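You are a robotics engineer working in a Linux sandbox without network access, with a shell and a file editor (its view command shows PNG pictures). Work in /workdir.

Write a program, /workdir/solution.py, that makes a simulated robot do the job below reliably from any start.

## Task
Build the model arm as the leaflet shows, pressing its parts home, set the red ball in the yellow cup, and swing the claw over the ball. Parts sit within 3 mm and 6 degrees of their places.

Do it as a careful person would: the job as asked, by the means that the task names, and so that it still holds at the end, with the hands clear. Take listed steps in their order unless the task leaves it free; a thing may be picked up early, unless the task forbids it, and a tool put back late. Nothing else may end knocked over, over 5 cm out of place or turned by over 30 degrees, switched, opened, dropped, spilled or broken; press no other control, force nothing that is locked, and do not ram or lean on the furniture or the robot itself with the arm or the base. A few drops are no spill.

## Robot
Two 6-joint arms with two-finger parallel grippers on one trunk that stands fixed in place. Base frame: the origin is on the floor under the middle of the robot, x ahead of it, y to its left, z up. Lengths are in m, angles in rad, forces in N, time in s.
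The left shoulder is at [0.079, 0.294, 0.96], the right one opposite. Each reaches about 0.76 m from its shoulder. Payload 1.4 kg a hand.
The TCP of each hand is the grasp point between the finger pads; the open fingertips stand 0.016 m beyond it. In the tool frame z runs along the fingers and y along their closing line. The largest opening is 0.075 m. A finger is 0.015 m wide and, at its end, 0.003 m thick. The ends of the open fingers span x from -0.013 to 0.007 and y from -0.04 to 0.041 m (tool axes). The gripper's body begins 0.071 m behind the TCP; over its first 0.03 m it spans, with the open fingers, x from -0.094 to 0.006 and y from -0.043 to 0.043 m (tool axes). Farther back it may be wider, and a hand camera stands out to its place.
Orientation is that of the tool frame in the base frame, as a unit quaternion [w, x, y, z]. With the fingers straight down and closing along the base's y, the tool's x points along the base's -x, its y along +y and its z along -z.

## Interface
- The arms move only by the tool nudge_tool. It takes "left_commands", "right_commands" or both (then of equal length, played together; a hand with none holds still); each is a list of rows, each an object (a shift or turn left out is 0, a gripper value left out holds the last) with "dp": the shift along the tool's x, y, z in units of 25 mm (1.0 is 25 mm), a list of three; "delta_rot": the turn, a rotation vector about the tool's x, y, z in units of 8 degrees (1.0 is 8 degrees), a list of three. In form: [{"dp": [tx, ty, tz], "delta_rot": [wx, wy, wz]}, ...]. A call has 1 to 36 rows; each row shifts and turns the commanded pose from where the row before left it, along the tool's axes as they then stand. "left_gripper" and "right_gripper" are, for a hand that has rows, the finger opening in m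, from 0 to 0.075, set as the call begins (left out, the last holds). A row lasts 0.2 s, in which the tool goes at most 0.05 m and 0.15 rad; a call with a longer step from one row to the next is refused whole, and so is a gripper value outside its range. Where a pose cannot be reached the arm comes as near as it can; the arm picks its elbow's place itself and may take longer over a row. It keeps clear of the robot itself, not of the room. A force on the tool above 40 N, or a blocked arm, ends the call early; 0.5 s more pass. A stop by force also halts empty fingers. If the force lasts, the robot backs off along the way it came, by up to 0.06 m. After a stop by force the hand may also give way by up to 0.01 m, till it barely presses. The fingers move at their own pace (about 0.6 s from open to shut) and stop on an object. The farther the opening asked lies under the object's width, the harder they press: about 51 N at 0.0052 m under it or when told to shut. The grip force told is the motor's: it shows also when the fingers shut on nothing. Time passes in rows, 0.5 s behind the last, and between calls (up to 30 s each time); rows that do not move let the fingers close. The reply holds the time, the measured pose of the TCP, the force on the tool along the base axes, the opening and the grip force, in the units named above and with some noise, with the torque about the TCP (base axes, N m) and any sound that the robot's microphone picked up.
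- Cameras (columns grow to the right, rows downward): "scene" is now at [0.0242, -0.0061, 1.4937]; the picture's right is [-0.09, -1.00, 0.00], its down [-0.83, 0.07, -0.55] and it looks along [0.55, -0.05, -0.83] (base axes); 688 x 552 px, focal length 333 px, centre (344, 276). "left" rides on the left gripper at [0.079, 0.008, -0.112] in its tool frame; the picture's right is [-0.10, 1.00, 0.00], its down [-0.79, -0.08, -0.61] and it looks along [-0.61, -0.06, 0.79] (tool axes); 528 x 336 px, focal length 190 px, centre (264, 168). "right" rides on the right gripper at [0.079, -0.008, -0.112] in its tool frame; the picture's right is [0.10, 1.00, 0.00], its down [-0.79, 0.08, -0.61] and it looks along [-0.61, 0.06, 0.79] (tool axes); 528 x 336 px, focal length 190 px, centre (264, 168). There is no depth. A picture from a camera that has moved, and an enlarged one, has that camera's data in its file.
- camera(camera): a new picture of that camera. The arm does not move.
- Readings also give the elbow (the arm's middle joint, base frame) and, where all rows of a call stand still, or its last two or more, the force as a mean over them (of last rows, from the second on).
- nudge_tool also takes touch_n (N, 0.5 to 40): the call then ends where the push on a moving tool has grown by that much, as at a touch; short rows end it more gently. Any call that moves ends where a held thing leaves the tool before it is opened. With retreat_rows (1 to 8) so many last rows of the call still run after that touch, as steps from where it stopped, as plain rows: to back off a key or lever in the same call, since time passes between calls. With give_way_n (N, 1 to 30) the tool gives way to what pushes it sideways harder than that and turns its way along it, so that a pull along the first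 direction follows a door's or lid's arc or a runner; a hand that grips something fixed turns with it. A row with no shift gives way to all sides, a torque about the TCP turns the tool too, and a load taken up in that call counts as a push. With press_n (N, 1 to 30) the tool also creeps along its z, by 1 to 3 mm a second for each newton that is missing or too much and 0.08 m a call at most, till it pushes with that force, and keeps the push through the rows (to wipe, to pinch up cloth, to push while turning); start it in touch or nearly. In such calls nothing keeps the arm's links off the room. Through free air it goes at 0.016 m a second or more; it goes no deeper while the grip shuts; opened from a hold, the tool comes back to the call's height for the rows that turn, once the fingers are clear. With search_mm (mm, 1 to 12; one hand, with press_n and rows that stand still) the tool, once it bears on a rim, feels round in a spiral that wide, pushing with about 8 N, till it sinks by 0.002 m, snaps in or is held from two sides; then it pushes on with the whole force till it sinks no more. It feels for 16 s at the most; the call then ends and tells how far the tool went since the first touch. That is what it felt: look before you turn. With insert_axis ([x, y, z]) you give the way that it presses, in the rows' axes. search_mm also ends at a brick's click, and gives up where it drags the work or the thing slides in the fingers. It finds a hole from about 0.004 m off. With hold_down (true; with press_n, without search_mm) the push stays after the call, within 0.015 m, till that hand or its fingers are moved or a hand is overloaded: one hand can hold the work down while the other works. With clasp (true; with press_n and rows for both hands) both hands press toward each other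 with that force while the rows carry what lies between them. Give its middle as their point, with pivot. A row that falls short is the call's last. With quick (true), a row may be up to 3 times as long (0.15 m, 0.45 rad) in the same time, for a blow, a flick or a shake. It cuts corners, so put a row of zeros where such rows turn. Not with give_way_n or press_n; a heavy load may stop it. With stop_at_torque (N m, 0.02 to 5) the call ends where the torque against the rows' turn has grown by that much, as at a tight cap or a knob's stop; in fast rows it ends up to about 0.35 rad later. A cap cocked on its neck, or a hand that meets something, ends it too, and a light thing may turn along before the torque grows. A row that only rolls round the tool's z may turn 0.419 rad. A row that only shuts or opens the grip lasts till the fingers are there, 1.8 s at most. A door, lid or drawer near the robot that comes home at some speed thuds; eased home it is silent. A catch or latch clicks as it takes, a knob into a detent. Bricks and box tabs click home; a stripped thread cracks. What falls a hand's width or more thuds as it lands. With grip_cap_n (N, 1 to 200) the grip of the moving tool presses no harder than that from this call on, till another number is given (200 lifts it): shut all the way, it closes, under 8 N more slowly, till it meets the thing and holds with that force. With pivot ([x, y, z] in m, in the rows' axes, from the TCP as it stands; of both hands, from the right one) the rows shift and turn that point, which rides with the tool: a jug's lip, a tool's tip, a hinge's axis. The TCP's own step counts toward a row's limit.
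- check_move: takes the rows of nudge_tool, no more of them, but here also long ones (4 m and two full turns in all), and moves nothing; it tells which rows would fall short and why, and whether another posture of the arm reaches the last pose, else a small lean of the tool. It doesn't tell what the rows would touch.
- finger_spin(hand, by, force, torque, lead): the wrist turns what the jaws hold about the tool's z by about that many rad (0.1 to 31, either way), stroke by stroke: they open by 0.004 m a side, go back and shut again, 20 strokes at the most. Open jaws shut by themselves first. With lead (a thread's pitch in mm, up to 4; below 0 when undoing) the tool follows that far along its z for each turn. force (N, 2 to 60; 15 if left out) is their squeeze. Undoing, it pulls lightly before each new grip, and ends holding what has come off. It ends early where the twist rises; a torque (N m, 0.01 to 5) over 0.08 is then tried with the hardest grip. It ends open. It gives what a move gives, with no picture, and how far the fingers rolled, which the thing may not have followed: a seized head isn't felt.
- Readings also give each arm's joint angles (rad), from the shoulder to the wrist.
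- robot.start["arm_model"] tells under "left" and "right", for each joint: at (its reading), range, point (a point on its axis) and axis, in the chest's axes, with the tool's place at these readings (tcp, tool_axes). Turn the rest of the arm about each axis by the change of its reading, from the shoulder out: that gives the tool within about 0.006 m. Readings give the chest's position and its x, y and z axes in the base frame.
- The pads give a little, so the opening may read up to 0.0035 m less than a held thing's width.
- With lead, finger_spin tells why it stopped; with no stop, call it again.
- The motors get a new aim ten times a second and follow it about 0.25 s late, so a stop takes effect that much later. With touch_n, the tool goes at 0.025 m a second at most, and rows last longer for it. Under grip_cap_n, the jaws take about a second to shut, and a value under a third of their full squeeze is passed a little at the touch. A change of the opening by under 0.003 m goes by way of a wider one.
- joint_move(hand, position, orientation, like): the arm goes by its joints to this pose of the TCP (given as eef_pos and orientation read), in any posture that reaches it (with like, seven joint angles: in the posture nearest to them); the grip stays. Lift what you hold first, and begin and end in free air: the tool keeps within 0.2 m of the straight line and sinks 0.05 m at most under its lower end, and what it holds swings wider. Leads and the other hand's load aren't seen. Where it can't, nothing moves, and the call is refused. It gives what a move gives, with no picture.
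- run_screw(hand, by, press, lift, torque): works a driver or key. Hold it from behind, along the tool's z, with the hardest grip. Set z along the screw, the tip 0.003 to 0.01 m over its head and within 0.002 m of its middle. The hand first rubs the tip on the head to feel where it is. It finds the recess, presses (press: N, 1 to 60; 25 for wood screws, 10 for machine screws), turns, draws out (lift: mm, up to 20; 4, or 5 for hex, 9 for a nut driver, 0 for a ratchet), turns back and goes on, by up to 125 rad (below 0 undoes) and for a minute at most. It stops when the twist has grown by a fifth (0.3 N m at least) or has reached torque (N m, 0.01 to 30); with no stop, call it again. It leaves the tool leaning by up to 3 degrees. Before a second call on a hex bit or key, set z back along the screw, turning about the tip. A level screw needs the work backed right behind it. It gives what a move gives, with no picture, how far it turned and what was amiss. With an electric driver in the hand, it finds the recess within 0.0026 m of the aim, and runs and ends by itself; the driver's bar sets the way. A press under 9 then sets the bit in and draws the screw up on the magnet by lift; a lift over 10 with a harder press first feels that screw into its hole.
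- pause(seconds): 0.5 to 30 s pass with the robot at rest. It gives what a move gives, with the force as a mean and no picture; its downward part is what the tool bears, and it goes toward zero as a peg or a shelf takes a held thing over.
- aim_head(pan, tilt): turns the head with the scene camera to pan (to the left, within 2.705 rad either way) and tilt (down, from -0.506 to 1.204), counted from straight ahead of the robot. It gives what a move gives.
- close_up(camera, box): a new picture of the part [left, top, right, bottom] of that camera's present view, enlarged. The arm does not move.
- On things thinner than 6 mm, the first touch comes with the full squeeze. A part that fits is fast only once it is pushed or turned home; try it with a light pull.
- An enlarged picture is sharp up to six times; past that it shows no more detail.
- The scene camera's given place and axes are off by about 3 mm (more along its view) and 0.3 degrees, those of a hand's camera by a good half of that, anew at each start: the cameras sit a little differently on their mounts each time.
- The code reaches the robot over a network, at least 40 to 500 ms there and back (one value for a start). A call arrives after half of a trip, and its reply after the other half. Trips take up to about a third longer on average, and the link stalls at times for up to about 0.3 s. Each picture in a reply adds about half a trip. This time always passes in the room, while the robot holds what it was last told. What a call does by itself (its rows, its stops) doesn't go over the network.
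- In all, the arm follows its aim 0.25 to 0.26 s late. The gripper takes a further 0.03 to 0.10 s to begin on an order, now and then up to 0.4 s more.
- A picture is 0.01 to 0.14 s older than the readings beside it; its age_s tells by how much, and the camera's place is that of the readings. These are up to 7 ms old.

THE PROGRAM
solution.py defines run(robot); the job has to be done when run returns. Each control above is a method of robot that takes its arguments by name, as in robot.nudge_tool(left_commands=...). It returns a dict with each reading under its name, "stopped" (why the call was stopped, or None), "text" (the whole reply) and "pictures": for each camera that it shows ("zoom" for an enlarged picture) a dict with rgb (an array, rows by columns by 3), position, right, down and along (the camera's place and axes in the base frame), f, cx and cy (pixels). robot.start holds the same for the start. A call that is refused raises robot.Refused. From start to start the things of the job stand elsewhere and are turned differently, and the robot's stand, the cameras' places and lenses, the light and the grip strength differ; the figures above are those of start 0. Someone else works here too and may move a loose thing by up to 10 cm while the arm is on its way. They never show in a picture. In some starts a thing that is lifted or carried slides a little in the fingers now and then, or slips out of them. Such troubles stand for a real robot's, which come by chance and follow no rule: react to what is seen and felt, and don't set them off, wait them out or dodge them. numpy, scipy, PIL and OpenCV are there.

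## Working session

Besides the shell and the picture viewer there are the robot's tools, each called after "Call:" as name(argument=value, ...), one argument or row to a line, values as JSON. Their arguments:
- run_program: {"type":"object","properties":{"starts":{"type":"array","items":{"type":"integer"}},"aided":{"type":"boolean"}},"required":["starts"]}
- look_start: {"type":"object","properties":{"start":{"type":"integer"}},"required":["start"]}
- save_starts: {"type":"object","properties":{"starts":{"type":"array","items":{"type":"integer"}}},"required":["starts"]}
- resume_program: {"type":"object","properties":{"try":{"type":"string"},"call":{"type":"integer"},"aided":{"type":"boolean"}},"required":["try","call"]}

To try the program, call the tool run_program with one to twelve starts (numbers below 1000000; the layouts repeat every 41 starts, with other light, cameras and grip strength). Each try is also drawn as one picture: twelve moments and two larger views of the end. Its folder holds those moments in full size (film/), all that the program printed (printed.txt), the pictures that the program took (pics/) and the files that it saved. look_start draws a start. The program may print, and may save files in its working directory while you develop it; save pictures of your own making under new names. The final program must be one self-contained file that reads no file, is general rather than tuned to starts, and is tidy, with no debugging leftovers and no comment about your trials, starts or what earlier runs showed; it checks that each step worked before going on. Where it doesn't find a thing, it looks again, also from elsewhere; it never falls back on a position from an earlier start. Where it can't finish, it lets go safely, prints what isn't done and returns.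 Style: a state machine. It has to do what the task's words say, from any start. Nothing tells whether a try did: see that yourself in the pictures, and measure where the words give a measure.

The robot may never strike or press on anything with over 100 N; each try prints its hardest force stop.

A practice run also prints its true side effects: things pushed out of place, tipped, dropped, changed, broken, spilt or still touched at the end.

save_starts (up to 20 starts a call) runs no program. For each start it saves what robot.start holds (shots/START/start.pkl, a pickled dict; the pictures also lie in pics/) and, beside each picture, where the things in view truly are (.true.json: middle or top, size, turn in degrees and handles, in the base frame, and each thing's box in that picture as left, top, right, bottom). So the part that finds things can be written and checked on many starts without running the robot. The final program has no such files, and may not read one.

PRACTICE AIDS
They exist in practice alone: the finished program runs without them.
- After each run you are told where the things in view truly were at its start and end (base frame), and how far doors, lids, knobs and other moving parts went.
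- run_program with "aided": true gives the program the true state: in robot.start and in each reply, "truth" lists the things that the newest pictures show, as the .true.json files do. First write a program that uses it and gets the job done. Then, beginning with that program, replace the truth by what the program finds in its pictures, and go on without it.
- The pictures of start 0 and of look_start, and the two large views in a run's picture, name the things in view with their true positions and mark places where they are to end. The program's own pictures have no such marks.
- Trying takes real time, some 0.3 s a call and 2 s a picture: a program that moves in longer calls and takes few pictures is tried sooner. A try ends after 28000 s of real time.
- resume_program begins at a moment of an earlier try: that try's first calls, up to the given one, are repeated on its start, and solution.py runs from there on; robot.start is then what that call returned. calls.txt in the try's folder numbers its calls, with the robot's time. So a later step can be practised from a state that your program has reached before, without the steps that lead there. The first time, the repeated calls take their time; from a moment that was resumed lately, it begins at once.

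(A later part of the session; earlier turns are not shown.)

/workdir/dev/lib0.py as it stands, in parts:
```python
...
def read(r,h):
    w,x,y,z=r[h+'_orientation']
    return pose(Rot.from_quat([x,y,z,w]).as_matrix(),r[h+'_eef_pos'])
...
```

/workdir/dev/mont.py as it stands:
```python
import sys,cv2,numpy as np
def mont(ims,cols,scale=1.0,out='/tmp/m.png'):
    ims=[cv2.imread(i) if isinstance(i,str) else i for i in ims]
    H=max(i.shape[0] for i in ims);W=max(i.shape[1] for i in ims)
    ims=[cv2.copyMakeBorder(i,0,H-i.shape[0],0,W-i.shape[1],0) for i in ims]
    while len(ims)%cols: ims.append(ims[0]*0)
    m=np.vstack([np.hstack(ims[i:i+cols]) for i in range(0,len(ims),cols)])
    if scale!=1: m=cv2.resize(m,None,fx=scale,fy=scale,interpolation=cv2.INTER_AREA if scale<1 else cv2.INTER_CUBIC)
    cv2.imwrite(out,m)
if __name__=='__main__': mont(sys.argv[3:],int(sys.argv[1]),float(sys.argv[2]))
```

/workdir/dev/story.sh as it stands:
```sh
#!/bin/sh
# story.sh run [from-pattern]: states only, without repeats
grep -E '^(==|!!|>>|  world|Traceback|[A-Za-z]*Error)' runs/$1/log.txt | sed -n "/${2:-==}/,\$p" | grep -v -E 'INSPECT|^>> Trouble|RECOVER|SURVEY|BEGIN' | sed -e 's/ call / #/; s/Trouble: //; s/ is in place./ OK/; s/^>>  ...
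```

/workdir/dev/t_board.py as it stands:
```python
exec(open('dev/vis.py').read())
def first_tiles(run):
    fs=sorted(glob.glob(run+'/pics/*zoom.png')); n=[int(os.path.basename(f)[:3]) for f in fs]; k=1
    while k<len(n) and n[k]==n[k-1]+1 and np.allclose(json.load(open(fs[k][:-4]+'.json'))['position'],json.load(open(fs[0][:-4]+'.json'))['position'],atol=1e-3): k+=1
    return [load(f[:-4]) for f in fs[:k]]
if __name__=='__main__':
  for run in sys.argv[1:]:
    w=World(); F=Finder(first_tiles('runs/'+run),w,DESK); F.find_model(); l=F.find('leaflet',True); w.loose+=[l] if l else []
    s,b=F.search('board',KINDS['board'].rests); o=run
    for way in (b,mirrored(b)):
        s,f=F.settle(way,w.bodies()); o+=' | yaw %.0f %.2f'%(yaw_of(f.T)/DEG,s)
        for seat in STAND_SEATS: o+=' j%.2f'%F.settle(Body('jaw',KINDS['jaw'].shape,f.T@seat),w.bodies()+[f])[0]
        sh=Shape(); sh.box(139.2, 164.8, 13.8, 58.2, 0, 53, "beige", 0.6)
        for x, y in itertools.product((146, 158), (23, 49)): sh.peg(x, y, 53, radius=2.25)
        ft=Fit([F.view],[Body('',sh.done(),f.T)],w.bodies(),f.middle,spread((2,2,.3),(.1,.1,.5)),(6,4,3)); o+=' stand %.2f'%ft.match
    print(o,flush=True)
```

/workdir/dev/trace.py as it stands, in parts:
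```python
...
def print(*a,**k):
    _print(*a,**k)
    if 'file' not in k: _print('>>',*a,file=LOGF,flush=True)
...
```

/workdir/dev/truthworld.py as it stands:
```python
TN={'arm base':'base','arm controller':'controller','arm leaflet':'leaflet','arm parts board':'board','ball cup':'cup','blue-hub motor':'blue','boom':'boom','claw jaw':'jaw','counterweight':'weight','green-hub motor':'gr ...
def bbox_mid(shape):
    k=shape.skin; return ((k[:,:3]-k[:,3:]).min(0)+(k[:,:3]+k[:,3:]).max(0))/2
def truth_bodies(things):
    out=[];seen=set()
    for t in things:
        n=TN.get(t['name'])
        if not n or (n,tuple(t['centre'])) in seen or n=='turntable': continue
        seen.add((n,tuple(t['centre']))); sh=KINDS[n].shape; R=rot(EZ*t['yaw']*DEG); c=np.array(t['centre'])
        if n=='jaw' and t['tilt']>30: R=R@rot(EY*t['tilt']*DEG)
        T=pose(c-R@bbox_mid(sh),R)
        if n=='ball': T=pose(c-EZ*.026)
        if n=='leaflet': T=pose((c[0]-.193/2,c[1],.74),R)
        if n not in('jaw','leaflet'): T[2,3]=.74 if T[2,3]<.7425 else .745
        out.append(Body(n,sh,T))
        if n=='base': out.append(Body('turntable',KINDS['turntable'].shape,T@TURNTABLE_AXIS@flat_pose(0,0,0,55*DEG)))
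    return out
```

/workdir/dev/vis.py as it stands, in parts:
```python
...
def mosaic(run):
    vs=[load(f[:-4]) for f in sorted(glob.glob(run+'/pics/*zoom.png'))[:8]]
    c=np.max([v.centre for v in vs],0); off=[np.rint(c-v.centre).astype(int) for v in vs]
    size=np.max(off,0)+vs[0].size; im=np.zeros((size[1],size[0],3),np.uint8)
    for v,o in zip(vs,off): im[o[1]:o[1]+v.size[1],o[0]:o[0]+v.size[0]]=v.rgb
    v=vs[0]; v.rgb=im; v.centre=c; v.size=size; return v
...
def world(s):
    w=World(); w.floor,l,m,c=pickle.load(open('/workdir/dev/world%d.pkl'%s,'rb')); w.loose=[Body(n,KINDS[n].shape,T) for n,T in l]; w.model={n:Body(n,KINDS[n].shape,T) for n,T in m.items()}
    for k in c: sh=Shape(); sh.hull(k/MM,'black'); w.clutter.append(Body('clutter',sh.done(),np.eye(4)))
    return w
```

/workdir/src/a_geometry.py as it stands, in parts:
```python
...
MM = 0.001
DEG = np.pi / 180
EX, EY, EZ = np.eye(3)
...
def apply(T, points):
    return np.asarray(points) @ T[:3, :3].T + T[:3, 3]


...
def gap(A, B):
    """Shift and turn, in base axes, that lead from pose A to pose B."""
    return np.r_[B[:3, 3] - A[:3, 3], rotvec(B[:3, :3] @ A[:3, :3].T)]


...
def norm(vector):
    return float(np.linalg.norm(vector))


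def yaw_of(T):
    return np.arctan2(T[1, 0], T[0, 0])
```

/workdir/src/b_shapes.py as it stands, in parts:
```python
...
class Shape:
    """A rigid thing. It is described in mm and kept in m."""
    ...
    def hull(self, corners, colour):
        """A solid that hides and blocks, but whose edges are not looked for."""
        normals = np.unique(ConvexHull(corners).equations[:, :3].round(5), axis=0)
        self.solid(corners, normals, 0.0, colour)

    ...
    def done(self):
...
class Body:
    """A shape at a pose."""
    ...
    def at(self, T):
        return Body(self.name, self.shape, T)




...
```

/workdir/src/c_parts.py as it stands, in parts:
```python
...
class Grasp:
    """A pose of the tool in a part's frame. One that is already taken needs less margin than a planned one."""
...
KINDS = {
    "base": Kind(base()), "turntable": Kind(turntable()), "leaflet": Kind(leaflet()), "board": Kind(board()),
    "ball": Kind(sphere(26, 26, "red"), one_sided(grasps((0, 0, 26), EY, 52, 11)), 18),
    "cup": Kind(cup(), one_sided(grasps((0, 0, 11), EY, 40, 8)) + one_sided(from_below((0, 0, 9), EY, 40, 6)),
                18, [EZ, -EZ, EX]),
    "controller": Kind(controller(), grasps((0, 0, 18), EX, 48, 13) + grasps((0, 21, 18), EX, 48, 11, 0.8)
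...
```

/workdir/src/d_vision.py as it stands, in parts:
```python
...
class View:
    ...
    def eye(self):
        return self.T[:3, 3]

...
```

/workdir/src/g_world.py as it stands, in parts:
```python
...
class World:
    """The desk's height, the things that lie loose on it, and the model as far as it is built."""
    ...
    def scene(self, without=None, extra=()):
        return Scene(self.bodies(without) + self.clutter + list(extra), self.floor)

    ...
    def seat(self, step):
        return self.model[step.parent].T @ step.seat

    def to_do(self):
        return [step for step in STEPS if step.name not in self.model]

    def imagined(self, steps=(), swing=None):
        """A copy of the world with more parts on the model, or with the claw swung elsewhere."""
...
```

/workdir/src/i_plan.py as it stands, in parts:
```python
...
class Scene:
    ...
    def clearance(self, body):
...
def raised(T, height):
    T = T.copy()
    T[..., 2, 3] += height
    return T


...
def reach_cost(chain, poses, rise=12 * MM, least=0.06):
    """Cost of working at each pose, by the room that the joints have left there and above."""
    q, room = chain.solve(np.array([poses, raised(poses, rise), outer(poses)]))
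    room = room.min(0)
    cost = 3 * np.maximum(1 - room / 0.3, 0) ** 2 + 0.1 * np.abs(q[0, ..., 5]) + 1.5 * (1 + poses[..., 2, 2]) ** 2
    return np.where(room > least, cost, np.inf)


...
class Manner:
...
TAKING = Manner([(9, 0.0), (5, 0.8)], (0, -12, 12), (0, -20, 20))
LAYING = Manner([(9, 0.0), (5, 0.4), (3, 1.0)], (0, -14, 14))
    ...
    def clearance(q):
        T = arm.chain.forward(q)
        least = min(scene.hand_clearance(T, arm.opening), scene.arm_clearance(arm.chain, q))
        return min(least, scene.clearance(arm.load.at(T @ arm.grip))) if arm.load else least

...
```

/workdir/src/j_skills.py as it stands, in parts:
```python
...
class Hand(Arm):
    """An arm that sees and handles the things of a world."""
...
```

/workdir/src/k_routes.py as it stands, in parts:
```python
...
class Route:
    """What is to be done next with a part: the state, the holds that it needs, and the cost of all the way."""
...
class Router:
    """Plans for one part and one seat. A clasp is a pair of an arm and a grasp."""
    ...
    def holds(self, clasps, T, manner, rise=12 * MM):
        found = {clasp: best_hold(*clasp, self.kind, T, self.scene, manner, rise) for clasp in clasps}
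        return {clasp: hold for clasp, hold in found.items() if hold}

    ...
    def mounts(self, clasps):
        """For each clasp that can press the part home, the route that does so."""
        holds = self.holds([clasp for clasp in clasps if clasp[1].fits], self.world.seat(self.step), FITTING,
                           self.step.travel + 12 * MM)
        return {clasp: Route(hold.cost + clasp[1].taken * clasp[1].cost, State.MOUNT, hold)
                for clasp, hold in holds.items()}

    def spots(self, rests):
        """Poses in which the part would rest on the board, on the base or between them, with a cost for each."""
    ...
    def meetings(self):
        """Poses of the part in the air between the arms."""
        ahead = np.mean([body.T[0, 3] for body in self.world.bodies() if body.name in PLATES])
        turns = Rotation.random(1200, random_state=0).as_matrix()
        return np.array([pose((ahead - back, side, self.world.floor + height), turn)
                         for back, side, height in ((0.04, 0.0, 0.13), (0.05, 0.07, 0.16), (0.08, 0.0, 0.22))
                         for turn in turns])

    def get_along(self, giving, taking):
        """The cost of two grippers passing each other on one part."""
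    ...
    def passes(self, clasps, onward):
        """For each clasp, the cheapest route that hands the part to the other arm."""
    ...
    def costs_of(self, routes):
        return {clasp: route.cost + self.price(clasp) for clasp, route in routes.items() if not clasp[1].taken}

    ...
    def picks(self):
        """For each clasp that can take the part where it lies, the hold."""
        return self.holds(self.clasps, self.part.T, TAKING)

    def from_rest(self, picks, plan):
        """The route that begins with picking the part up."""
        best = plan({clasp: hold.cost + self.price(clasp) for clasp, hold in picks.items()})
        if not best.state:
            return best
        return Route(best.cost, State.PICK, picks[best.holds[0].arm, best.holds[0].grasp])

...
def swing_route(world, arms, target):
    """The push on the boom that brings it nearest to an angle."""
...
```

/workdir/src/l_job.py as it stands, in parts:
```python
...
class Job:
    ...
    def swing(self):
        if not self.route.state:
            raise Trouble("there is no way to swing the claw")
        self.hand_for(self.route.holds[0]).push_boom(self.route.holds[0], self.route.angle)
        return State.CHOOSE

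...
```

```bash
cd /workdir; for s in 15 18 6; do echo "#### $s"; dev/story.sh 022_start$s | grep -v '   ok' | tail -n +2 | grep -v -E '(PICK|MOUNT) (cup|blue|controller|orange|green)' | cut -c1-150 | awk '!/world/ || !w++' | head -42; done
```

```text
#### 15
== 352 #208 PICK strut R(507,125,5)t40/g38L c1.8 route 3.2
== 385 #222 MOUNT strut R(431,-165,60)t37/g38 c0.2 route 0.2
== 417 #241 PICK jaw R(623,-237,13)t21/g30 c0.4 route 12.1
!! the jaw does not show in the right hand
  world leaf(623,68,131) boar(439,181,33) ball(460,-418,26) boom(374,254,27) gree(317,89,15) weig(450,87,10) weig(316,-85,6) jaw(477,-14,11) missing [
== 465 #265 STAGE jaw R(394,73,18)t22/g30 c0.0 route 10.3
!! the jaw does not show in the right hand
== 500 #279 STAGE jaw R(394,73,18)t22/g30 c0.0 route 10.2
!! the jaw does not show in the right hand
== 535 #293 STAGE jaw R(394,73,18)t21/g30 c0.0 route 10.1
!! the jaw does not show in the right hand
== 571 #307 STAGE jaw R(394,73,18)t21/g30 c0.0 route 10.1
!! the jaw does not show in the right hand
== 607 #321 STAGE jaw R(394,73,18)t21/g30 c0.0 route 10.0
!! the jaw does not show in the right hand
== 643 #335 STAGE jaw R(394,73,19)t21/g30 c0.0 route 9.9
!! the jaw does not show in the right hand
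== 679 #349 STAGE jaw R(386,46,19)t21/g30 c0.1 route 9.9
!! the jaw does not show in the right hand
== 714 #363 STAGE jaw R(386,46,19)t21/g30 c0.1 route 9.8
!! the jaw does not show in the right hand
== 740 #365 GIVE_UP  
>> Not done: boom, lower counterweight, upper counterweight, green motor, left jaw, right jaw, ball, swinging the claw.
>> calls 370, time 754, cpu 222
#### 18
== 111 #59 STAGE blue L(495,50,5)t10/g45 c0.1 route 3.7
== 254 #139 STAGE orange L(495,50,5)t11/g45 c0.1 route 3.6
== 325 #177 PICK strut L(605,81,5)t30/g50 c0.1 route 5.8
== 350 #188 STAGE strut L(488,45,5)t30/g50 c0.1 route 3.5
== 369 #200 PICK strut R(489,46,5)t20/g38 c0.1 route 0.5
== 398 #214 MOUNT strut R(534,-201,60)t21/g38 c0.1 route 0.1
== 422 #231 PICK weight R(698,-304,-0)t38/g48 c0.3 route 5.5
!! the right camera does not show things where they were seen
  world leaf(726,13,131) boar(541,125,33) ball(540,-465,26) boom(476,197,26) gree(412,141,15) weig(408,45,6) jaw(550,-27,40) jaw(490,-19,15) weig(717,
== 441 #248 PICK weight R(717,-369,-0)t44/g48 c1.7 route 9.2
== 476 #263 STAGE weight R(495,50,5)t44/g48 c0.4 route 5.1
== 500 #276 PICK boom L(476,238,5)t0/g38 c0.2 route 4.8
== 526 #287 STAGE boom L(500,140,5)t1/g38 c0.3 route 4.7
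== 545 #298 PICK boom R(499,141,4)t38/g38 c0.1 route 1.5
== 577 #314 MOUNT boom R(555,-214,135)t38/g38 c0.1 route 0.1
== 599 #329 PICK weight R(408,45,0)t20/g48 c0.3 route 0.7
== 618 #339 MOUNT weight R(513,-187,151)t21/g48 c0.1 route 0.1
== 639 #355 PICK weight R(496,50,5)t19/g48 c0.4 route 0.7
== 660 #368 MOUNT weight R(513,-187,162)t21/g48 c0.0 route 0.0
== 732 #413 PICK jaw L(509,-30,18)t11/g24 c0.5 route 9.7
== 768 #425 HAND_OVER jaw L(498,0,130)t41/g18 c0.0 R(498,0,130)t52/g42 c0.0 route 8.0
== 804 #445 MOUNT jaw R(677,-275,151)t60/g42 c0.8 route 0.8
!! the right camera does not show things where they were seen
== 822 #460 MOUNT jaw R(677,-275,151)t60/g42 c0.6 route 3.6
!! the right camera does not show things where they were seen
== 851 #476 MOUNT jaw R(677,-275,151)t60/g42 c0.7 route 12.7
!! the right camera does not show things where they were seen
== 881 #492 MOUNT jaw R(677,-275,151)t60/g42 c0.5 route 27.5
!! the right camera does not show things where they were seen
== 919 #508 MOUNT jaw R(677,-275,151)t60/g42 c0.5 route 48.5
!! the right camera does not show things where they were seen
== 956 #524 MOUNT jaw R(677,-275,151)t60/g42 c0.5 route 75.5
!! the boom does not show where it was
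== 989 #538 MOUNT jaw R(677,-275,151)t60/g42 c0.5 route 108.5
!! the right camera does not show things where they were seen
== 1025 #554 MOUNT jaw R(677,-275,151)t59/g42 c0.5 route 147.5
!! the right camera does not show things where they were seen
== 1061 #570 MOUNT jaw R(677,-275,151)t60/g42 c0.5 route 192.5
!! the boom does not show where it was
== 1086 #572 GIVE_UP  
>> Not done: left jaw, right jaw, ball, swinging the claw.
>> calls 589, time 1118, cpu 247
#### 6
== 348 #201 PICK strut R(499,-18,5)t40/g38L c1.7 route 3.0
== 368 #212 MOUNT strut R(447,-256,60)t38/g38 c0.1 route 0.1
== 397 #228 PICK jaw R(559,-349,13)t12/g30L c2.1 route 14.8
!! the right fingers shut to 16 mm on the jaw
  world leaf(622,-34,131) boar(427,69,33) ball(420,-514,26) boom(361,139,27) gree(362,-26,20) weig(427,-46,11) weig(578,215,5) jaw(555,-326,10) jaw(53
== 443 #249 PICK jaw R(559,-349,13)t28/g30L c2.6 route 17.2
!! the right fingers shut to 17 mm on the jaw
== 491 #273 PICK jaw R(561,-346,13)t20/g28L c3.4 route 16.6
== 530 #284 STAGE jaw R(477,47,19)t18/g28 c0.7 route 11.5
== 565 #297 PICK boom L(359,180,5)t0/g38 c0.2 route 3.8
== 591 #309 STAGE boom L(400,90,5)t0/g38 c0.4 route 3.8
== 610 #319 PICK boom R(400,91,5)t20/g38 c0.1 route 0.5
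== 639 #333 MOUNT boom R(467,-270,135)t21/g38 c0.1 route 0.1
== 663 #349 PICK weight R(427,-46,5)t10/g48 c0.5 route 0.7
== 690 #361 MOUNT weight R(427,-239,151)t11/g48 c0.1 route 0.1
== 725 #385 PICK weight L(578,215,-0)t50/g40 c2.2 route 4.5
== 753 #400 MOUNT weight L(427,-239,162)t50/g48 c0.3 route 0.3
== 856 #463 PICK jaw L(476,40,18)t12/g29 c1.5 route 8.3
== 898 #478 HAND_OVER jaw L(386,70,160)t44/g23 c0.0 R(386,70,160)t46/g42 c0.0 route 7.0
== 935 #497 MOUNT jaw R(580,-345,151)t44/g42 c0.2 route 0.2
!! there is no way to bring the right jaw to its place
== 971 #524 PICK jaw R(533,35,15)t25/g34L c6.8 route 10.4
!! the right fingers shut to 0 mm on the jaw
== 1019 #550 PICK jaw R(533,37,14)t27/g34L c8.3 route 12.0
!! the right fingers shut to 0 mm on the jaw
!! there is no way to bring the right jaw to its place
   (x7 repeats)
== 1064 #610 PICK jaw R(533,43,14)t25/g34L c8.4 route 14.9
!! the right fingers shut to 0 mm on the jaw
== 1171 #634 PICK jaw R(533,43,14)t25/g34L c8.5 route 17.1
!! the right fingers shut to 0 mm on the jaw
== 1202 #645 GIVE_UP  
>> Not done: right jaw, ball, swinging the claw.
>> calls 649, time 1214, cpu 325
```

```bash
cd /workdir; sed -n '/call 241 PICK/,/call 279 STAGE/p' runs/022_start15/log.txt | grep -v '^  world' | cut -c1-150 | awk '/find_load/{n++; if(n>3)next} {print}' | head -34; cat dev/show.py
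```

```text
== 417 call 241 PICK jaw R(623,-237,13)t21/g30 c0.4 route 12.1
   441 r travel<pick<pick n22 at [ 582.4 -253.1  868.5] miss [-1.5 4.8 -4.9 | 0.7 0.9 1.4] w30.1 F [-1.0, -0.5, -0.6] 
     fit#54/251 find_self 15 [-0.2 0.3 -0.1 | 0.0 0.0 -0.3] m0.81 n216
     fit#54/252 find_part jaw [0.2 0.0 -0.3 | -0.1 -0.2 0.2] m0.83 n203
     fit#54/253 find_part jaw [0.4 0.1 -0.5 | -0.2 -0.7 0.3] m0.83 n203
   444 r go<pick<pick n9 at [ 598.1 -241.2  786.5] miss [-1.7 0.6 -0.4 | -0.2 0.4 0.1] w30.1 F [-4.1, -1.0, -1.3] 
     fit#55/254 find_self 15 [0.6 0.2 -1.2 | 0.1 -0.1 0.1] m0.88 n212
     fit#55/255 find_part jaw [0.1 0.0 -0.1 | 0.1 -0.2 0.1] m0.87 n212
   447 r go<pick<pick n7 at [ 604.  -236.1  760.1] miss [-1.5 -1.6 -2.9 | -0.0 0.5 0.1] w30.1 F [3.2, 0.2, 1.0] 
     fit#56/256 find_self 15 [0.4 2.1 -0.1 | 0.2 -0.1 0.2] m0.87 n212
     fit#56/257 find_part jaw [0.1 0.0 -0.1 | -0.1 -0.2 0.0] m0.87 n212
   448 r trim<pick<pick n3 at [ 603.4 -238.8  759.8] miss [-0.9 0.5 -2.7 | -0.1 0.0 -0.1] w30.1 F [0.8, -0.3, -0.1] 
   450 r trim<pick<pick n3 at [ 603.4 -238.9  759.2] miss [-1.0 1.2 -2.0 | 0.1 0.4 0.1] w30.1 F [-4.6, 0.2, 0.6] 
   451 r trim<pick<pick n3 at [ 603.4 -239.4  759.1] miss [-1.0 1.6 -2.0 | 0.4 0.2 0.3] w30.1 F [-3.0, -0.1, 1.1] 
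   452 r shut_on<pick<pick n1 at [ 603.3 -238.7  759.2]  w15.4 F [-7.4, -0.5, 0.0] 
   454 r pick<pick n10 at [ 603.6 -237.6  796.5] miss [-0.3 -1.1 4.7 | 0.0 -0.2 -0.1] w15.4 F [-1.0, 0.4, 0.4] 
     fit#57/258 find_load jaw [-1.2 1.3 -0.6 | -0.4 0.3 0.1] m0.21 n141
     fit#57/259 find_load jaw [0.3 0.3 -0.7 | -0.6 0.7 -0.1] m0.22 n140
     fit#57/260 find_load jaw [1.1 1.5 1.4 | 0.1 -0.3 -0.0] m0.22 n142
!! Trouble: the jaw does not show in the right hand
>> Trouble: the jaw does not show in the right hand.
== 454 call 253 RECOVER  
   460 r go<withdraw<recover n8 at [ 600.2 -238.2  825. ] miss [3.4 0.6 6.5 | 0.1 -1.1 0.1] w15.3 F [3.3, -0.6, -0.7] 
== 460 call 254 SURVEY  
   465 r travel<park<look_at_desk n19 at [ 194.1 -594.7  976.9] miss [0.1 -0.2 -4.2 | 0.5 0.4 0.3] w15.3 F [-1.3, 2.1, -1.0] 
  (choose cpu 9s)
== 465 call 265 STAGE jaw R(394,73,18)t22/g30 c0.0 route 10.3
   490 r travel<hover<lay_down n33 at [371.2  67.4 803.4] miss [6.2 -5.3 4.0 | 0.1 -0.9 -1.0] w15.3 F [0.2, 1.5, -0.4] 
!! Trouble: the jaw does not show in the right hand
>> Trouble: the jaw does not show in the right hand.
== 490 call 267 RECOVER  
   493 r go<withdraw<recover n8 at [372.2  68.9 837.9] miss [-0.9 -1.5 0.5 | -0.1 0.0 -0.1] w15.3 F [1.1, 0.0, -0.2] 
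== 493 call 268 SURVEY  
   500 r travel<park<look_at_desk n31 at [ 194.5 -593.4  975.7] miss [-0.2 -1.5 -3.0 | 0.7 0.2 0.1] w15.2 F [-1.9, 2.9, -1.9] 
exec(open('dev/vis.py').read())
SH={k:v.shape for k,v in KINDS.items()}
def rec(run):
    r=pickle.load(open('runs/%s/rec.pkl'%run,'rb')); return r
def view_of(run,R,no,T=None):
    p=[p for p in R[1] if p[0]==no][0]; im=cv2.imread('runs/%s/v%03d.jpg'%(run,no))[:,:,::-1].copy()
    v=View(dict(rgb=im,position=(0,0,0),right=EX,down=EY,along=EZ,f=p[5],cx=p[6][0]+.5,cy=p[6][1]+.5)); v.T=T; v.pic=p; return v
def bodies_of(l): return [Body(n,SH[n],T) for n,T in l if n in SH]
def blinds_of(v): return gripper(v.T@inverse(v.pic[4]),v.pic[7],FINGER)[:3]
def show(run,R,no,k=None,s=2,edges=True):
    rs=[r for r in R[0] if r[0]==no] if k is None else [R[0][k]]
    r=rs[-1]; v=view_of(run,R,r[0],r[1]); b=bodies_of(r[2]+r[3])
    im=draw(v,b,blinds_of(v),s=s) if edges else cv2.resize(v.rgb[:,:,::-1],None,fx=s,fy=s,interpolation=cv2.INTER_CUBIC)
    cv2.putText(im,str(r[0]),(5,25),0,.8,(0,255,255),2); return im
if __name__=='__main__':
    run=sys.argv[1]; R=rec(run); s=float(os.environ.get('S',1.5)); ims=[]
    for a in sys.argv[2:]:
        e=not a.endswith('r'); a=a.rstrip('r'); ims.append(show(run,R,None,int(a[1:]),s,e) if a[0]=='/' else show(run,R,int(a),None,s,e))
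    n=int(os.environ.get('C',2))
    while len(ims)%n: ims.append(ims[0]*0)
    cv2.imwrite('/tmp/m.png',np.vstack([np.hstack(ims[i:i+n]) for i in range(0,len(ims),n)]))
```

```bash
cd /workdir; export OMP_NUM_THREADS=1 OPENBLAS_NUM_THREADS=1; C=2 S=1.2 python3 dev/show.py 022_start15 56 56r /258 57r
```

```text
(no output)
```

View /tmp/m.png

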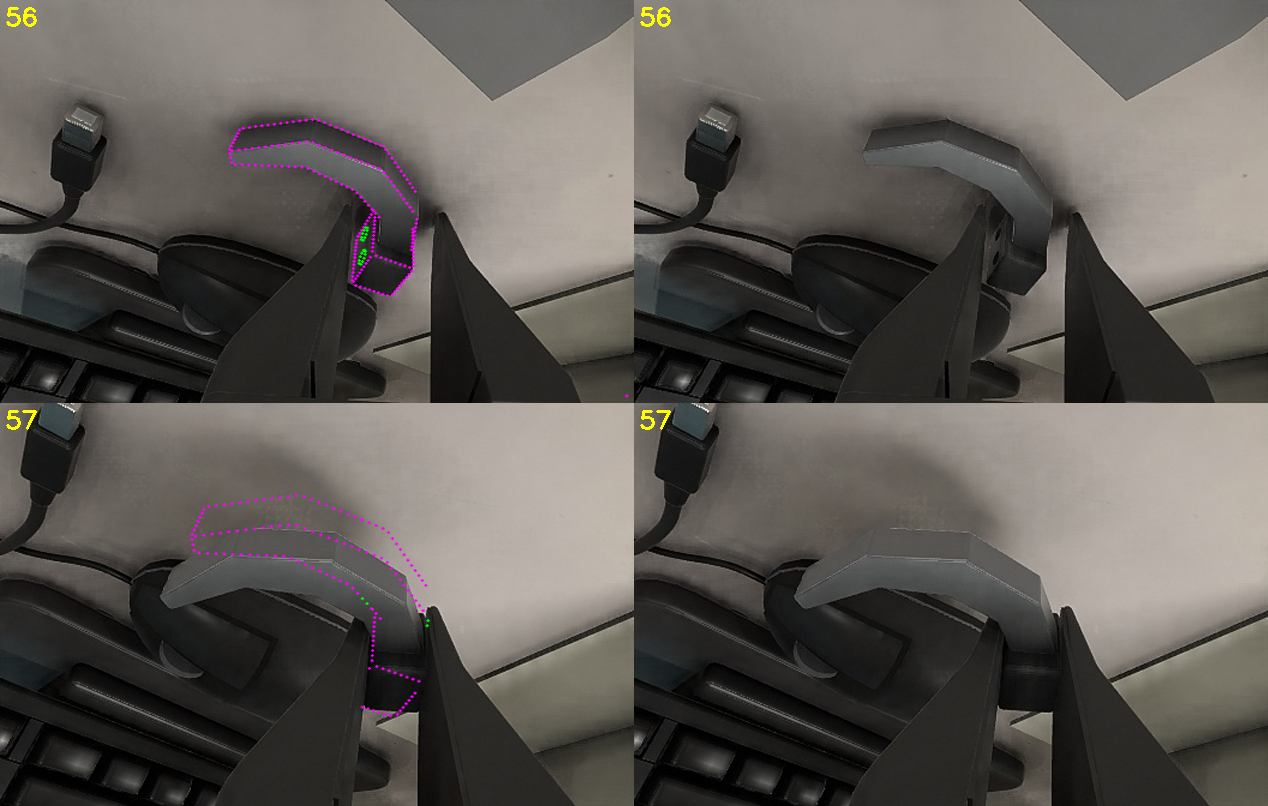

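```bash
cd /workdir; export OMP_NUM_THREADS=1 OPENBLAS_NUM_THREADS=1; sed -n '/call 445 MOUNT/,/call 476 MOUNT/p' runs/022_start18/log.txt | grep -v '^  world' | cut -c1-150 | grep -v -E 'RECOVER|SURVEY|withdraw|>>|park' | head -20;  sed -n '/call 231 PICK/,/call 248 PICK/p' runs/022_start18/log.txt | cut -c1-250 | grep -v -E 'RECOVER|SURVEY|withdraw|>>|park'; grep -B3 'camera does not' runs/022_start14/log.txt | grep fit | cut -c1-150
```

```text
== 804 call 445 MOUNT jaw R(677,-275,151)t60/g42 c0.8 route 0.8
   810 r travel<hover<fit_part n17 at [ 674.1 -287.3  930.9] miss [-2.4 3.5 15.2 | 0.2 -0.9 0.2] w23.3 F [9.1, -2.1, -0.2] 
     fit#116/332 find_load jaw [-0.6 0.3 -0.1 | 0.1 0.1 -0.0] m0.84 n66
     fit#116/333 find_self 5 [0.0 0.0 0.0 | 0.0 0.0 0.0] m0.00 n0
     fit#116/334 find_self 5 [-0.0 0.0 0.0 | 0.0 0.0 0.0] m0.00 n0
!! Trouble: the right camera does not show things where they were seen
  (survey cpu 8s)
== 822 call 460 MOUNT jaw R(677,-275,151)t60/g42 c0.6 route 3.6
   839 r travel<hover<fit_part n18 at [ 671.9 -285.   945.2] miss [-0.5 0.7 13.0 | 0.5 -1.1 0.1] w23.3 F [-5.7, 2.0, -3.3] 
     fit#117/335 find_load jaw [-0.4 0.3 -0.2 | 0.1 -0.0 -0.0] m0.95 n75
     fit#117/336 find_self 5 [4.2 6.9 -3.4 | 1.1 -2.6 2.9] m0.69 n103
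     fit#117/337 find_self 5 [5.0 8.3 -5.9 | 1.5 -2.5 3.1] m0.71 n104
     fit#117/338 find_model 7 [0.0 -0.0 0.0 | 0.0 0.0 1.0] m0.19 n608
     fit#117/339 find_seat boom [-0.6 -6.2 2.5 | 0.8 1.8 -0.9] m0.69 n396
    seat: part is off [-2.5 -1.5 42.6 | -2.9 1.8 -2.3] swing 55.5 grip [0.5 -0.5 -0.0 | 0.2 -0.0 0.0]
   842 r go<align<fit_part n7 at [ 671.4 -290.6  920.6] miss [-0.1 -0.3 4.1 | -0.2 -0.2 -0.3] w23.3 F [3.7, -0.9, 1.5] 
     fit#118/340 find_load jaw [0.0 0.3 -0.1 | 0.5 -0.1 -0.5] m0.64 n66
     fit#118/341 find_self 5 [0.0 0.0 0.0 | 0.0 0.0 0.0] m0.00 n0
     fit#118/342 find_self 5 [-0.0 0.0 0.0 | 0.0 0.0 0.0] m0.00 n0
!! Trouble: the right camera does not show things where they were seen
== 422 call 231 PICK weight R(698,-304,-0)t38/g48 c0.3 route 5.5
   428 r travel<pick<pick n16 at [ 647.9 -304.6  851.6] miss [1.1 -0.4 0.8 | 0.1 0.2 0.8] w48.1 F [-1.6, -0.2, -0.7] 
     fit#60/162 find_self 15 [-1.3 -3.9 -2.0 | -0.5 0.3 -0.3] m0.86 n132
     fit#60/163 find_part weight [0.1 -0.0 -0.0 | -0.0 0.3 0.0] m0.89 n132
     fit#60/164 find_part weight [0.0 0.0 -0.0 | -0.1 0.7 0.5] m0.88 n132
   431 r go<pick<pick n9 at [ 681.2 -302.5  784.8] miss [-2.3 -2.1 -2.0 | -0.2 0.3 -0.2] w48.1 F [-3.3, 0.2, -0.7] 
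     fit#61/165 find_self 15 [0.5 -0.2 0.6 | -0.0 -0.1 -0.0] m0.00 n130
     fit#61/166 find_self 15 [11.2 -10.0 14.5 | -1.7 -2.4 0.0] m0.11 n212
!! Trouble: the right camera does not show things where they were seen
  world leaf(726,13,131) boar(541,125,33) ball(540,-465,26) boom(476,197,26) gree(412,141,15) weig(408,45,6) jaw(550,-27,40) jaw(490,-19,15) weig(717,-369,5) missing [] swing 54.9
== 441 call 248 PICK weight R(717,-369,-0)t44/g48 c1.7 route 9.2
     fit#64/177 find_load boom [1.2 2.0 -0.0 | -0.0 -0.4 0.1] m0.61 n119
     fit#64/178 find_self 5 [0.0 0.0 0.0 | 0.0 0.0 0.0] m0.00 n0
     fit#64/179 find_self 5 [0.0 0.0 -0.0 | 0.0 0.0 0.0] m0.00 n0
     fit#76/224 find_load boom [1.4 1.7 -0.2 | 0.2 -0.1 0.1] m0.60 n120
     fit#76/225 find_self 5 [0.0 0.0 0.0 | 0.0 0.0 0.0] m0.00 n0
     fit#76/226 find_self 5 [0.0 0.0 -0.0 | 0.0 0.0 0.0] m0.00 n0
```

```bash
cd /workdir; export OMP_NUM_THREADS=1 OPENBLAS_NUM_THREADS=1; cat dev/vis.py | cut -c1-220; cat > dev/snap.py <<'E'
exec(open('dev/vis.py').read())
class R: pass
def desc(h):
    T=h.T; return '%s(%.0f,%.0f,%.0f)t%.0f/g%.0f%s c%.1f'%(h.arm.hand[0].upper(),*(h.part[:2,3]*1000),(h.part[2,3]-.74)*1000,np.degrees(np.arccos(-T[2,2])),h.gape*1000,'L' if norm(gap(h.T,h.part@h.grasp.T)[3:])>.02 else '',h.cost)
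def load(run,call=None):
    n=int(run.split('start')[1]); r=R(); r.start=pickle.load(open('shots/%d/start.pkl'%(n if os.path.exists('shots/%d'%n) else 0),'rb'))
    S=pickle.load(open('runs/%s/rec.pkl'%run,'rb'))[2]; sn=pickle.loads([s for c,s in S if call is None or c<=call][-1]); w=World()
    w.floor=sn['floor']; w.loose=[Body(n,KINDS[n].shape,T) for n,T in sn['loose']]; w.model={k:Body(n,KINDS[n].shape,T) for k,(n,T) in sn['model'].items()}
    for k in sn['clutter']: sh=Shape(); sh.hull(k/MM,'black'); w.clutter.append(Body('clutter',sh.done(),np.eye(4)))
    hands=[Hand(r,s,w) for s in('left','right')]; hands[0].partner,hands[1].partner=hands[::-1]
    for h,d in zip(hands,sn['hands']):
        for k,v in d.items():
            if k not in('load','grasp'): setattr(h,k,v)
        h.chain.shift,h.chain.bias=h.error[12:],h.error[:6]
        if d['load']:
            h.load=Body(d['load'],KINDS[d['load']].shape,np.eye(4)); w.carried.append(h.load); T,wd,f=d['grasp']; h.grasp=Grasp(T,wd,0,f)
    return w,hands
def summary(H,arms): return ' '.join('%s %d best %.1f'%(a.hand[0],sum(c[0] is a for c in H),min([h.cost+c[1].cost for c,h in H.items() if c[0] is a]+[99])) for a in arms)
def why(w,arms):
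    st=w.to_do()[0]; print(st.name,'seat',(w.seat(st)[:3,3]*1000).round(),'bias',[np.degrees(a.chain.bias).round(1) for a in arms])
    for p in w.loose:
        if p.name==st.kind:
            ro=Router(w,arms,p,st,{}); t=time.time(); P=ro.picks(); M=ro.mounts(ro.clasps); M={c:r.holds[0] for c,r in M.items()}
            rt=ro.from_rest(P,ro.onward)
            print('  part',(p.middle*1000).round(),'up',p.T[2,:3].round(2),'picks',summary(P,arms),'| mounts',summary(M,arms),'| route %.1f'%rt.cost,'%.0fs'%(time.time()-t))
if __name__=='__main__':
    for a in sys.argv[1:]:
        run,_,c=a.partition(':'); print('##',a); w,arms=load(run,int(c) if c else None); why(w,arms)
E
python3 dev/snap.py 022_start0 022_start12 022_start7 022_start2 022_start6
```

```text
import sys,json,pickle,glob,os,time
for f in sorted(glob.glob('/workdir/src/[a-y]_*.py')): exec(compile(open(f).read(),f,'exec'))
sys.path.insert(0,'/workdir/dev')
from mont import mont
np.set_printoptions(precision=2,suppress=True,linewidth=200)
def load(fn):
    p=json.load(open(fn+'.json')); p['rgb']=cv2.imread(fn+'.png')[:,:,::-1].copy(); return View(p)
def draw(v,bodies,others=(),s=2,crop=None,im=None):
    o=Outline(v,bodies,others,most=4000)
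    im=cv2.resize(v.rgb[:,:,::-1],None,fx=s,fy=s,interpolation=cv2.INTER_CUBIC if s>=1 else cv2.INTER_AREA)
    for p,sg in zip(o.pixels,o.signed): cv2.circle(im,tuple(np.round(((p+.5)*s-.5)*16).astype(int)),14,(0,255,0) if sg else (255,0,255),-1,cv2.LINE_AA,4)
    if crop and len(o):
        a=np.maximum((o.pixels.min(0)-crop)*s,0).astype(int); b=((o.pixels.max(0)+crop)*s).astype(int); im=im[a[1]:b[1],a[0]:b[0]]
    return im
def sil(v,bodies,im,s=1):
    W,H=v.size; g=np.stack(np.meshgrid(np.arange(W),np.arange(H)),-1).reshape(-1,2).astype(float)
    o=v.cast(bodies,g)[2].reshape(H,W)
    for i in range(len(bodies)):
        for c in cv2.findContours((o==i).astype(np.uint8),cv2.RETR_LIST,1)[0]: cv2.polylines(im,[((c+.5)*s).astype(np.int32)],True,(0,255,255),1)
    return im
def mosaic(run):
    vs=[load(f[:-4]) for f in sorted(glob.glob(run+'/pics/*zoom.png'))[:8]]
    c=np.max([v.centre for v in vs],0); off=[np.rint(c-v.centre).astype(int) for v in vs]
    size=np.max(off,0)+vs[0].size; im=np.zeros((size[1],size[0],3),np.uint8)
    for v,o in zip(vs,off): im[o[1]:o[1]+v.size[1],o[0]:o[0]+v.size[0]]=v.rgb
    v=vs[0]; v.rgb=im; v.centre=c; v.size=size; return v
def truth(run):
    seen={}
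    for tr in pickle.load(open(run+'/truth.pkl','rb')):
        for t in tr:
            if 'key' not in t['name']: seen[(t['name'],tuple(t['centre']))]=t
    return list(seen.values())
def rd(r,h):
    from scipy.spatial.transform import Rotation
    w,x,y,z=r[h+'_orientation']; return pose(r[h+'_eef_pos'],Rotation.from_quat([x,y,z,w]).as_matrix())
RUNS=[1,2,3,4,5,6,8,9,10,14,15,16]
def tiles_of(run): return [load(f[:-4]) for f in sorted(glob.glob(run+'/pics/*zoom.png'))[:8]]
def world(s):
    w=World(); w.floor,l,m,c=pickle.load(open('/workdir/dev/world%d.pkl'%s,'rb')); w.loose=[Body(n,KINDS[n].shape,T) for n,T in l]; w.model={n:Body(n,KINDS[n].shape,T) for n,T in m.items()}
    for k in c: sh=Shape(); sh.hull(k/MM,'black'); w.clutter.append(Body('clutter',sh.done(),np.eye(4)))
    return w
## 022_start0
left jaw seat [ 665. -216.  889.] bias [array([ 0.4,  0.4, -0. , -1.8,  1.3, -0.9]), array([-0.9,  0.5, -0.4, -3.9, -1.5, -0.8])]
  part [608.  31. 778.] up [-0.  0.  1.] picks l 5 best 1.3 r 4 best 1.9 | mounts l 0 best 99.0 r 0 best 99.0 | route inf 1s
  part [437.  35. 749.] up [-1.   -0.04 -0.08] picks l 33 best 0.1 r 33 best 0.3 | mounts l 0 best 99.0 r 0 best 99.0 | route inf 2s
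## 022_start12
left jaw seat [ 691. -238.  892.] bias [array([-0.6,  0.6, -1. , -2.9, -1.7, -1.4]), array([-0.3, -0. ,  0.3, -1.1, -1. ,  0.6])]
  part [528.  45. 756.] up [-0.98 -0.2   0.01] picks l 8 best 2.2 r 5 best 5.7 | mounts l 0 best 99.0 r 0 best 99.0 | route inf 1s
  part [ 701. -198.  751.] up [-0.98 -0.2   0.01] picks l 0 best 99.0 r 0 best 99.0 | mounts l 0 best 99.0 r 0 best 99.0 | route inf 0s
## 022_start7
boom seat [ 457. -271.  873.] bias [array([-0.1,  0.8,  0. , -2.6, -0.4,  1.8]), array([ 0.7,  0.3,  0.1, -0.2,  2.8,  0.5])]
  part [368. 144. 765.] up [-0. -0.  1.] picks l 55 best 0.3 r 11 best 0.9 | mounts l 0 best 99.0 r 7 best 0.1 | route inf 9s
## 022_start2
blue motor seat [ 467. -319.  743.] bias [array([-0.1,  0.6,  0.6, -0.5,  0.1,  0.3]), array([ 0.6,  0.4, -0.5,  1.6,  1.6,  0.8])]
  part [727. 216. 750.] up [ 0.15 -0.06  0.99] picks l 0 best 99.0 r 0 best 99.0 | mounts l 0 best 99.0 r 44 best 0.1 | route inf 1s
## 022_start6
right jaw seat [ 564. -366.  890.] bias [array([ 0.1,  0.5, -0.4,  2. ,  1.1, -0.8]), array([-0.6,  0.2,  0.1, -4. , -1.1, -2.6])]
  part [530.  66. 755.] up [0.6  0.68 0.41] picks l 3 best 8.7 r 1 best 11.5 | mounts l 0 best 99.0 r 8 best 1.6 | route 12.1 1s
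```

```bash
cd /workdir; export OMP_NUM_THREADS=1 OPENBLAS_NUM_THREADS=1; cat > /tmp/a.py <<'E'
__name__='x'
exec(open('dev/snap.py').read())
for run in ('022_start0','022_start12','022_start18:445'):
    run,_,c=run.partition(':'); w,arms=load(run,int(c) if c else None); st=w.to_do()[0]; print(run,'swing',w.swing()/DEG)
    for ang in (55,45,35,25,15,-15,-25):
        ro=Router(w.imagined(swing=ang*DEG),arms,Body('jaw',KINDS['jaw'].shape),st,{}); M=ro.mounts(ro.clasps)
        r=swing_route(w,arms,ang*DEG) if ang<50 else Route()
        print(ang,(ro.world.seat(st)[:2,3]*1000).round(),[desc(m.holds[0])[-12:] for m in M.values()][:6],'swing',r.cost,r.angle and r.angle/DEG,r.holds and desc(r.holds[0]))
E
python3 /tmp/a.py
```

```text
022_start0 swing 57.380608467132355
55 [ 662. -222.] ['t60/g42 c2.3'] swing inf None ()
45 [ 648. -246.] ['t50/g42 c0.5', 't60/g42 c0.4'] swing inf None ()
35 [ 629. -267.] ['t38/g42 c1.8', 't44/g42 c0.2', 't50/g42 c0.3', 't60/g42 c0.4'] swing inf None ()
25 [ 608. -285.] ['t30/g42 c2.3', 't38/g42 c0.3', 't44/g42 c0.2', 't50/g42 c0.2', 't60/g42 c0.4'] swing inf None ()
15 [ 583. -299.] ['t30/g42 c0.6', 't38/g42 c0.2', 't44/g42 c0.2', 't50/g42 c0.2', 't60/g42 c0.4'] swing inf None ()
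-15 [ 501. -312.] ['t10/g42 c1.5', 't20/g42 c0.2', 't30/g42 c0.6', 't38/g42 c0.2', 't44/g42 c0.2', 't50/g42 c0.2'] swing inf None ()
-25 [ 473. -307.] ['t10/g42 c0.6', 't20/g42 c0.2', 't30/g42 c0.6', 't38/g42 c0.2', 't44/g42 c0.2', 't50/g42 c0.2'] swing inf None ()
022_start12 swing 56.00878375063311
55 [ 689. -240.] [] swing inf None ()
45 [ 674. -263.] ['t50/g42 c1.2', 't60/g42 c0.4'] swing inf None ()
35 [ 654. -284.] ['t44/g42 c0.2', 't50/g42 c0.3', 't60/g42 c0.4'] swing inf None ()
25 [ 632. -300.] ['t38/g42 c0.2', 't44/g42 c0.2', 't50/g42 c0.2', 't60/g42 c0.4'] swing inf None ()
15 [ 607. -313.] ['t30/g42 c0.6', 't38/g42 c0.2', 't44/g42 c0.2', 't50/g42 c0.2', 't60/g42 c0.4'] swing inf None ()
-15 [ 524. -322.] ['t10/g42 c1.4', 't20/g42 c0.2', 't30/g42 c0.6', 't38/g42 c0.2', 't44/g42 c0.2', 't50/g42 c0.2'] swing inf None ()
-25 [ 497. -315.] ['t10/g42 c0.5', 't20/g42 c0.2', 't30/g42 c0.6', 't38/g42 c0.2', 't44/g42 c0.2', 't50/g42 c0.2'] swing inf None ()
022_start18 swing 55.702971073004214
55 [ 676. -276.] ['t60/g42 c0.5'] swing inf None ()
45 [ 661. -300.] ['t44/g42 c1.5', 't50/g42 c0.3', 't60/g42 c0.4'] swing 1.579981018981289 45.0 R(555,-214,134)t30/g38 c0.8
35 [ 642. -320.] ['t38/g42 c0.3', 't44/g42 c0.2', 't50/g42 c0.3', 't60/g42 c0.4'] swing 1.579981018981289 35.0 R(555,-214,134)t30/g38 c0.8
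25 [ 619. -337.] ['t30/g42 c0.6', 't38/g42 c0.3', 't44/g42 c0.2', 't50/g42 c0.2', 't60/g42 c0.4'] swing 1.579981018981289 25.0 R(555,-214,134)t30/g38 c0.8
15 [ 594. -350.] ['t30/g42 c0.6', 't38/g42 c0.2', 't44/g42 c0.2', 't50/g42 c0.2', 't60/g42 c0.4'] swing 1.8905671481871378 14.999999999999998 R(555,-214,134)t30/g38 c0.8
-15 [ 512. -360.] ['t10/g42 c0.2', 't20/g42 c0.2', 't30/g42 c0.6', 't38/g42 c0.2', 't44/g42 c0.2', 't50/g42 c0.2'] swing 14.34034762967931 11.513614152376583 R(555,-214,134)t30/g38 c0.8
-25 [ 485. -353.] ['t10/g42 c0.2', 't20/g42 c0.2', 't30/g42 c0.6', 't38/g42 c0.2', 't44/g42 c0.2', 't50/g42 c0.2'] swing 18.432986179385754 10.86798714355743 R(555,-214,134)t30/g38 c0.8
```

```bash
cd /workdir; export OMP_NUM_THREADS=1 OPENBLAS_NUM_THREADS=1; cat dev/t_survey.py | cut -c1-250; cat > /tmp/a.py <<'E'
exec(open('dev/vis.py').read())
ims=[]
for s in (2,6):
    v=mosaic('runs/022_start%d'%s); ims.append(cv2.resize(v.rgb[:,:,::-1],(1000,int(1000*v.size[1]/v.size[0])),interpolation=cv2.INTER_AREA))
cv2.imwrite('/tmp/m.png',np.vstack(ims))
E
python3 /tmp/a.py
```

```text
exec(open('dev/t_board.py').read().split("if __name__")[0]); exec(open('dev/truthworld.py').read())
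_s=Finder.search; LOG=[]
def s2(self,n,r,*a,**k):
    x=_s(self,n,r,*a,**k); LOG.append('%s%s %.2f'%(n[:4],'+' if len(r)>1 else '',x[0])); return x
Finder.search=s2
def tiles_of(run): 
    try: return first_tiles(run) or 1/0
    except Exception: return [load(f[:-4]) for f in sorted(glob.glob(run+'/pics/*zoom.png'))[:8]]
for a in sys.argv[1:]:
    a=a if '_' in a else '009_start'+a; s=int(a.split('start')[1])%41
    LOG.clear(); r='runs/'+a; t0=time.time(); w=World(); F=Finder(tiles_of(r),w,DESK)
    if os.path.exists(r+'/truth.pkl'): tb=truth_bodies(truth(r))
    elif os.path.exists('shots/%d'%s): tb=truth_bodies([t for f in glob.glob('shots/%d/pics/*.true.json'%s) for t in (lambda d:d if isinstance(d,list) else d['things'])(json.load(open(f)))])
    else: tb=[]
    F.survey(); m=w.missing(); t1=time.time()
    bad=[]
    for t in tb:
        c=[b for b in w.bodies() if b.name==t.name and norm((b.middle-t.middle)[:2])<.022]
        if not c: bad.append(t.name)
        elif t.name not in('jaw','cup','weight','ball','turntable') and abs(gap(t.T,c[0].T)[5])>.1: bad.append(t.name+' yaw')
    print(a,'%.0fs'%(t1-t0),'missing',m,'BAD',bad,'tt %.1f'%np.degrees(gap(w.model['base'].T,w.model['turntable'].T)[5]),len(w.clutter),[l for l in LOG if float(l.split()[1])<.6],flush=True)
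    pickle.dump((w.floor,[(b.name,b.T) for b in w.loose],{n:b.T for n,b in w.model.items()},[(b.shape.solids[0]['corners']) for b in w.clutter]),open('dev/world%d.pkl'%s,'wb'))
    im=draw(F.view,w.loose+list(w.model.values()),s=1)
    for b in w.clutter: c=b.shape.solids[0]['corners']; cv2.polylines(im,[F.view.project(c[:len(c)//2]).astype(np.int32)],True,(0,255,255),3)
    cv2.imwrite('/tmp/s%d.png'%s,im)
```

View /tmp/m.png

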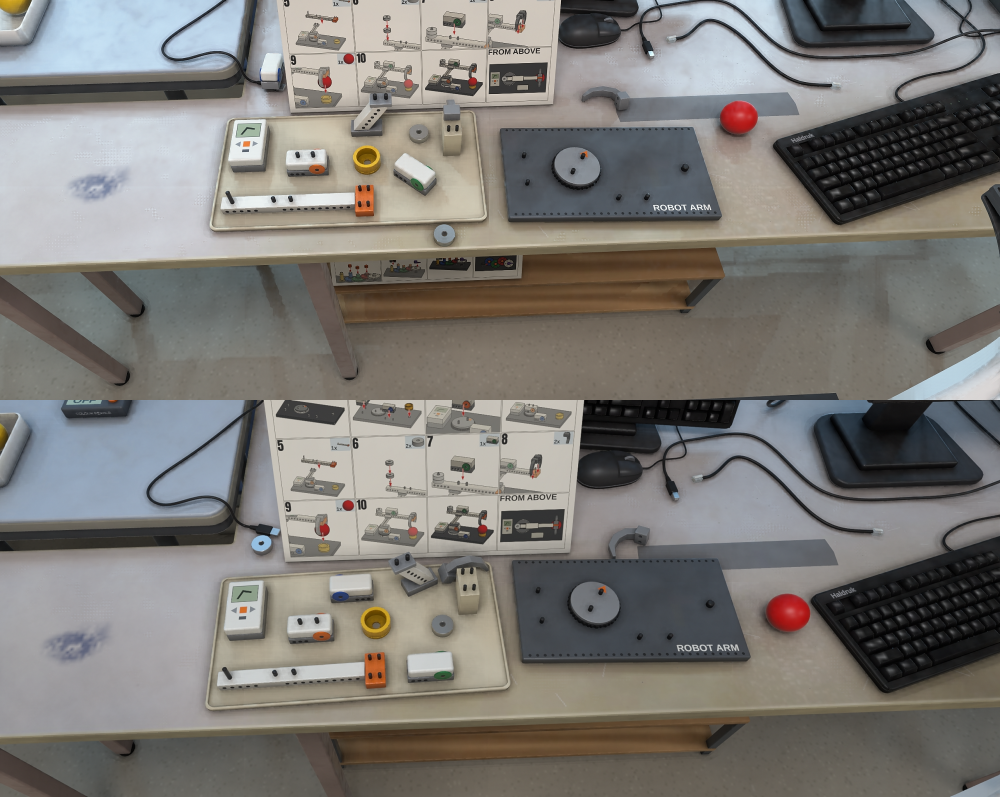

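```bash
cd /workdir; export OMP_NUM_THREADS=1 OPENBLAS_NUM_THREADS=1; cat > /tmp/a.py <<'E'
__name__='x'
exec(open('dev/snap.py').read())
w,arms=load('022_start7'); st=w.to_do()[0]; p=[b for b in w.loose if b.name=='boom'][0]
ro=Router(w,arms,p,st,{}); P=ro.picks(); M=ro.mounts(ro.clasps)
def gd(g): return '(%.0f,t%.0f,s%d)'%(apply(g.T,16*MM*EZ)[0]*1000,np.degrees(np.arcsin(g.T[0,2])),g.T[1,1])
print('R picks',[gd(c[1]) for c in P if c[0].hand=='right']); print('mounts',[gd(c[1])+'%.1f'%r.cost for c,r in M.items()])
places,extra=ro.spots(ro.kind.rests[:1]); print(len(places))
mc=ro.costs_of(M); taking=np.array([reach_cost(a.chain,places@g.T) for a,g in mc]).min(0); putting=np.array([reach_cost(a.chain,places@g.T) for a,g in P]).min(0)
ok=np.flatnonzero(np.isfinite(taking+putting)); print('reachable',len(ok))
cl=np.array([ro.scene.clearance(p.at(raised(places[i],10*MM))) for i in ok]); print('free',(cl>9*MM).sum(),(cl>4*MM).sum())
for i in ok[cl>4*MM][:200:8]:
    T=places[i]; H=ro.holds(mc,T,TAKING); print((T[:3,3]*1000).round(),round(yaw_of(T)/DEG),len(H),len(ro.holds(P,T,LAYING)))
print('passes',len(ro.passes(P,mc)))
pl=ro.meetings(); print(pl[::1200,:3,3]); 
for c in list(mc)[:7]: print(gd(c[1]),np.isfinite(reach_cost(c[0].chain,pl@c[1].T,least=.12)).sum(),[ (gd(g),round(ro.get_along(g,c[1]),1)) for a,g in P if a.hand=='left' and ro.get_along(g,c[1])<9][:4])
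E
python3 /tmp/a.py
```

```text
R picks ['(-2,t-30,s-1)', '(-3,t-38,s-1)', '(44,t-20,s-1)', '(43,t-30,s-1)', '(42,t-38,s-1)', '(95,t-10,s-1)', '(94,t-20,s-1)', '(93,t-30,s-1)', '(92,t-38,s-1)', '(-34,t-30,s-1)', '(-35,t-38,s-1)']
mounts ['(-1,t0,s1)0.7', '(0,t10,s1)0.1', '(1,t20,s1)0.1', '(2,t30,s1)0.1', '(3,t38,s1)0.1', '(3,t44,s1)0.2', '(4,t50,s1)0.3']
538
reachable 328
free 0 1
[363.  85. 744.] 80 5 35
passes 0
[[0.39 0.   0.87]
 [0.38 0.07 0.9 ]
 [0.35 0.   0.96]]
(-1,t0,s1) 380 []
(0,t10,s1) 370 []
(1,t20,s1) 365 []
(2,t30,s1) 365 []
(3,t38,s1) 361 []
(3,t44,s1) 369 []
(4,t50,s1) 356 []
```

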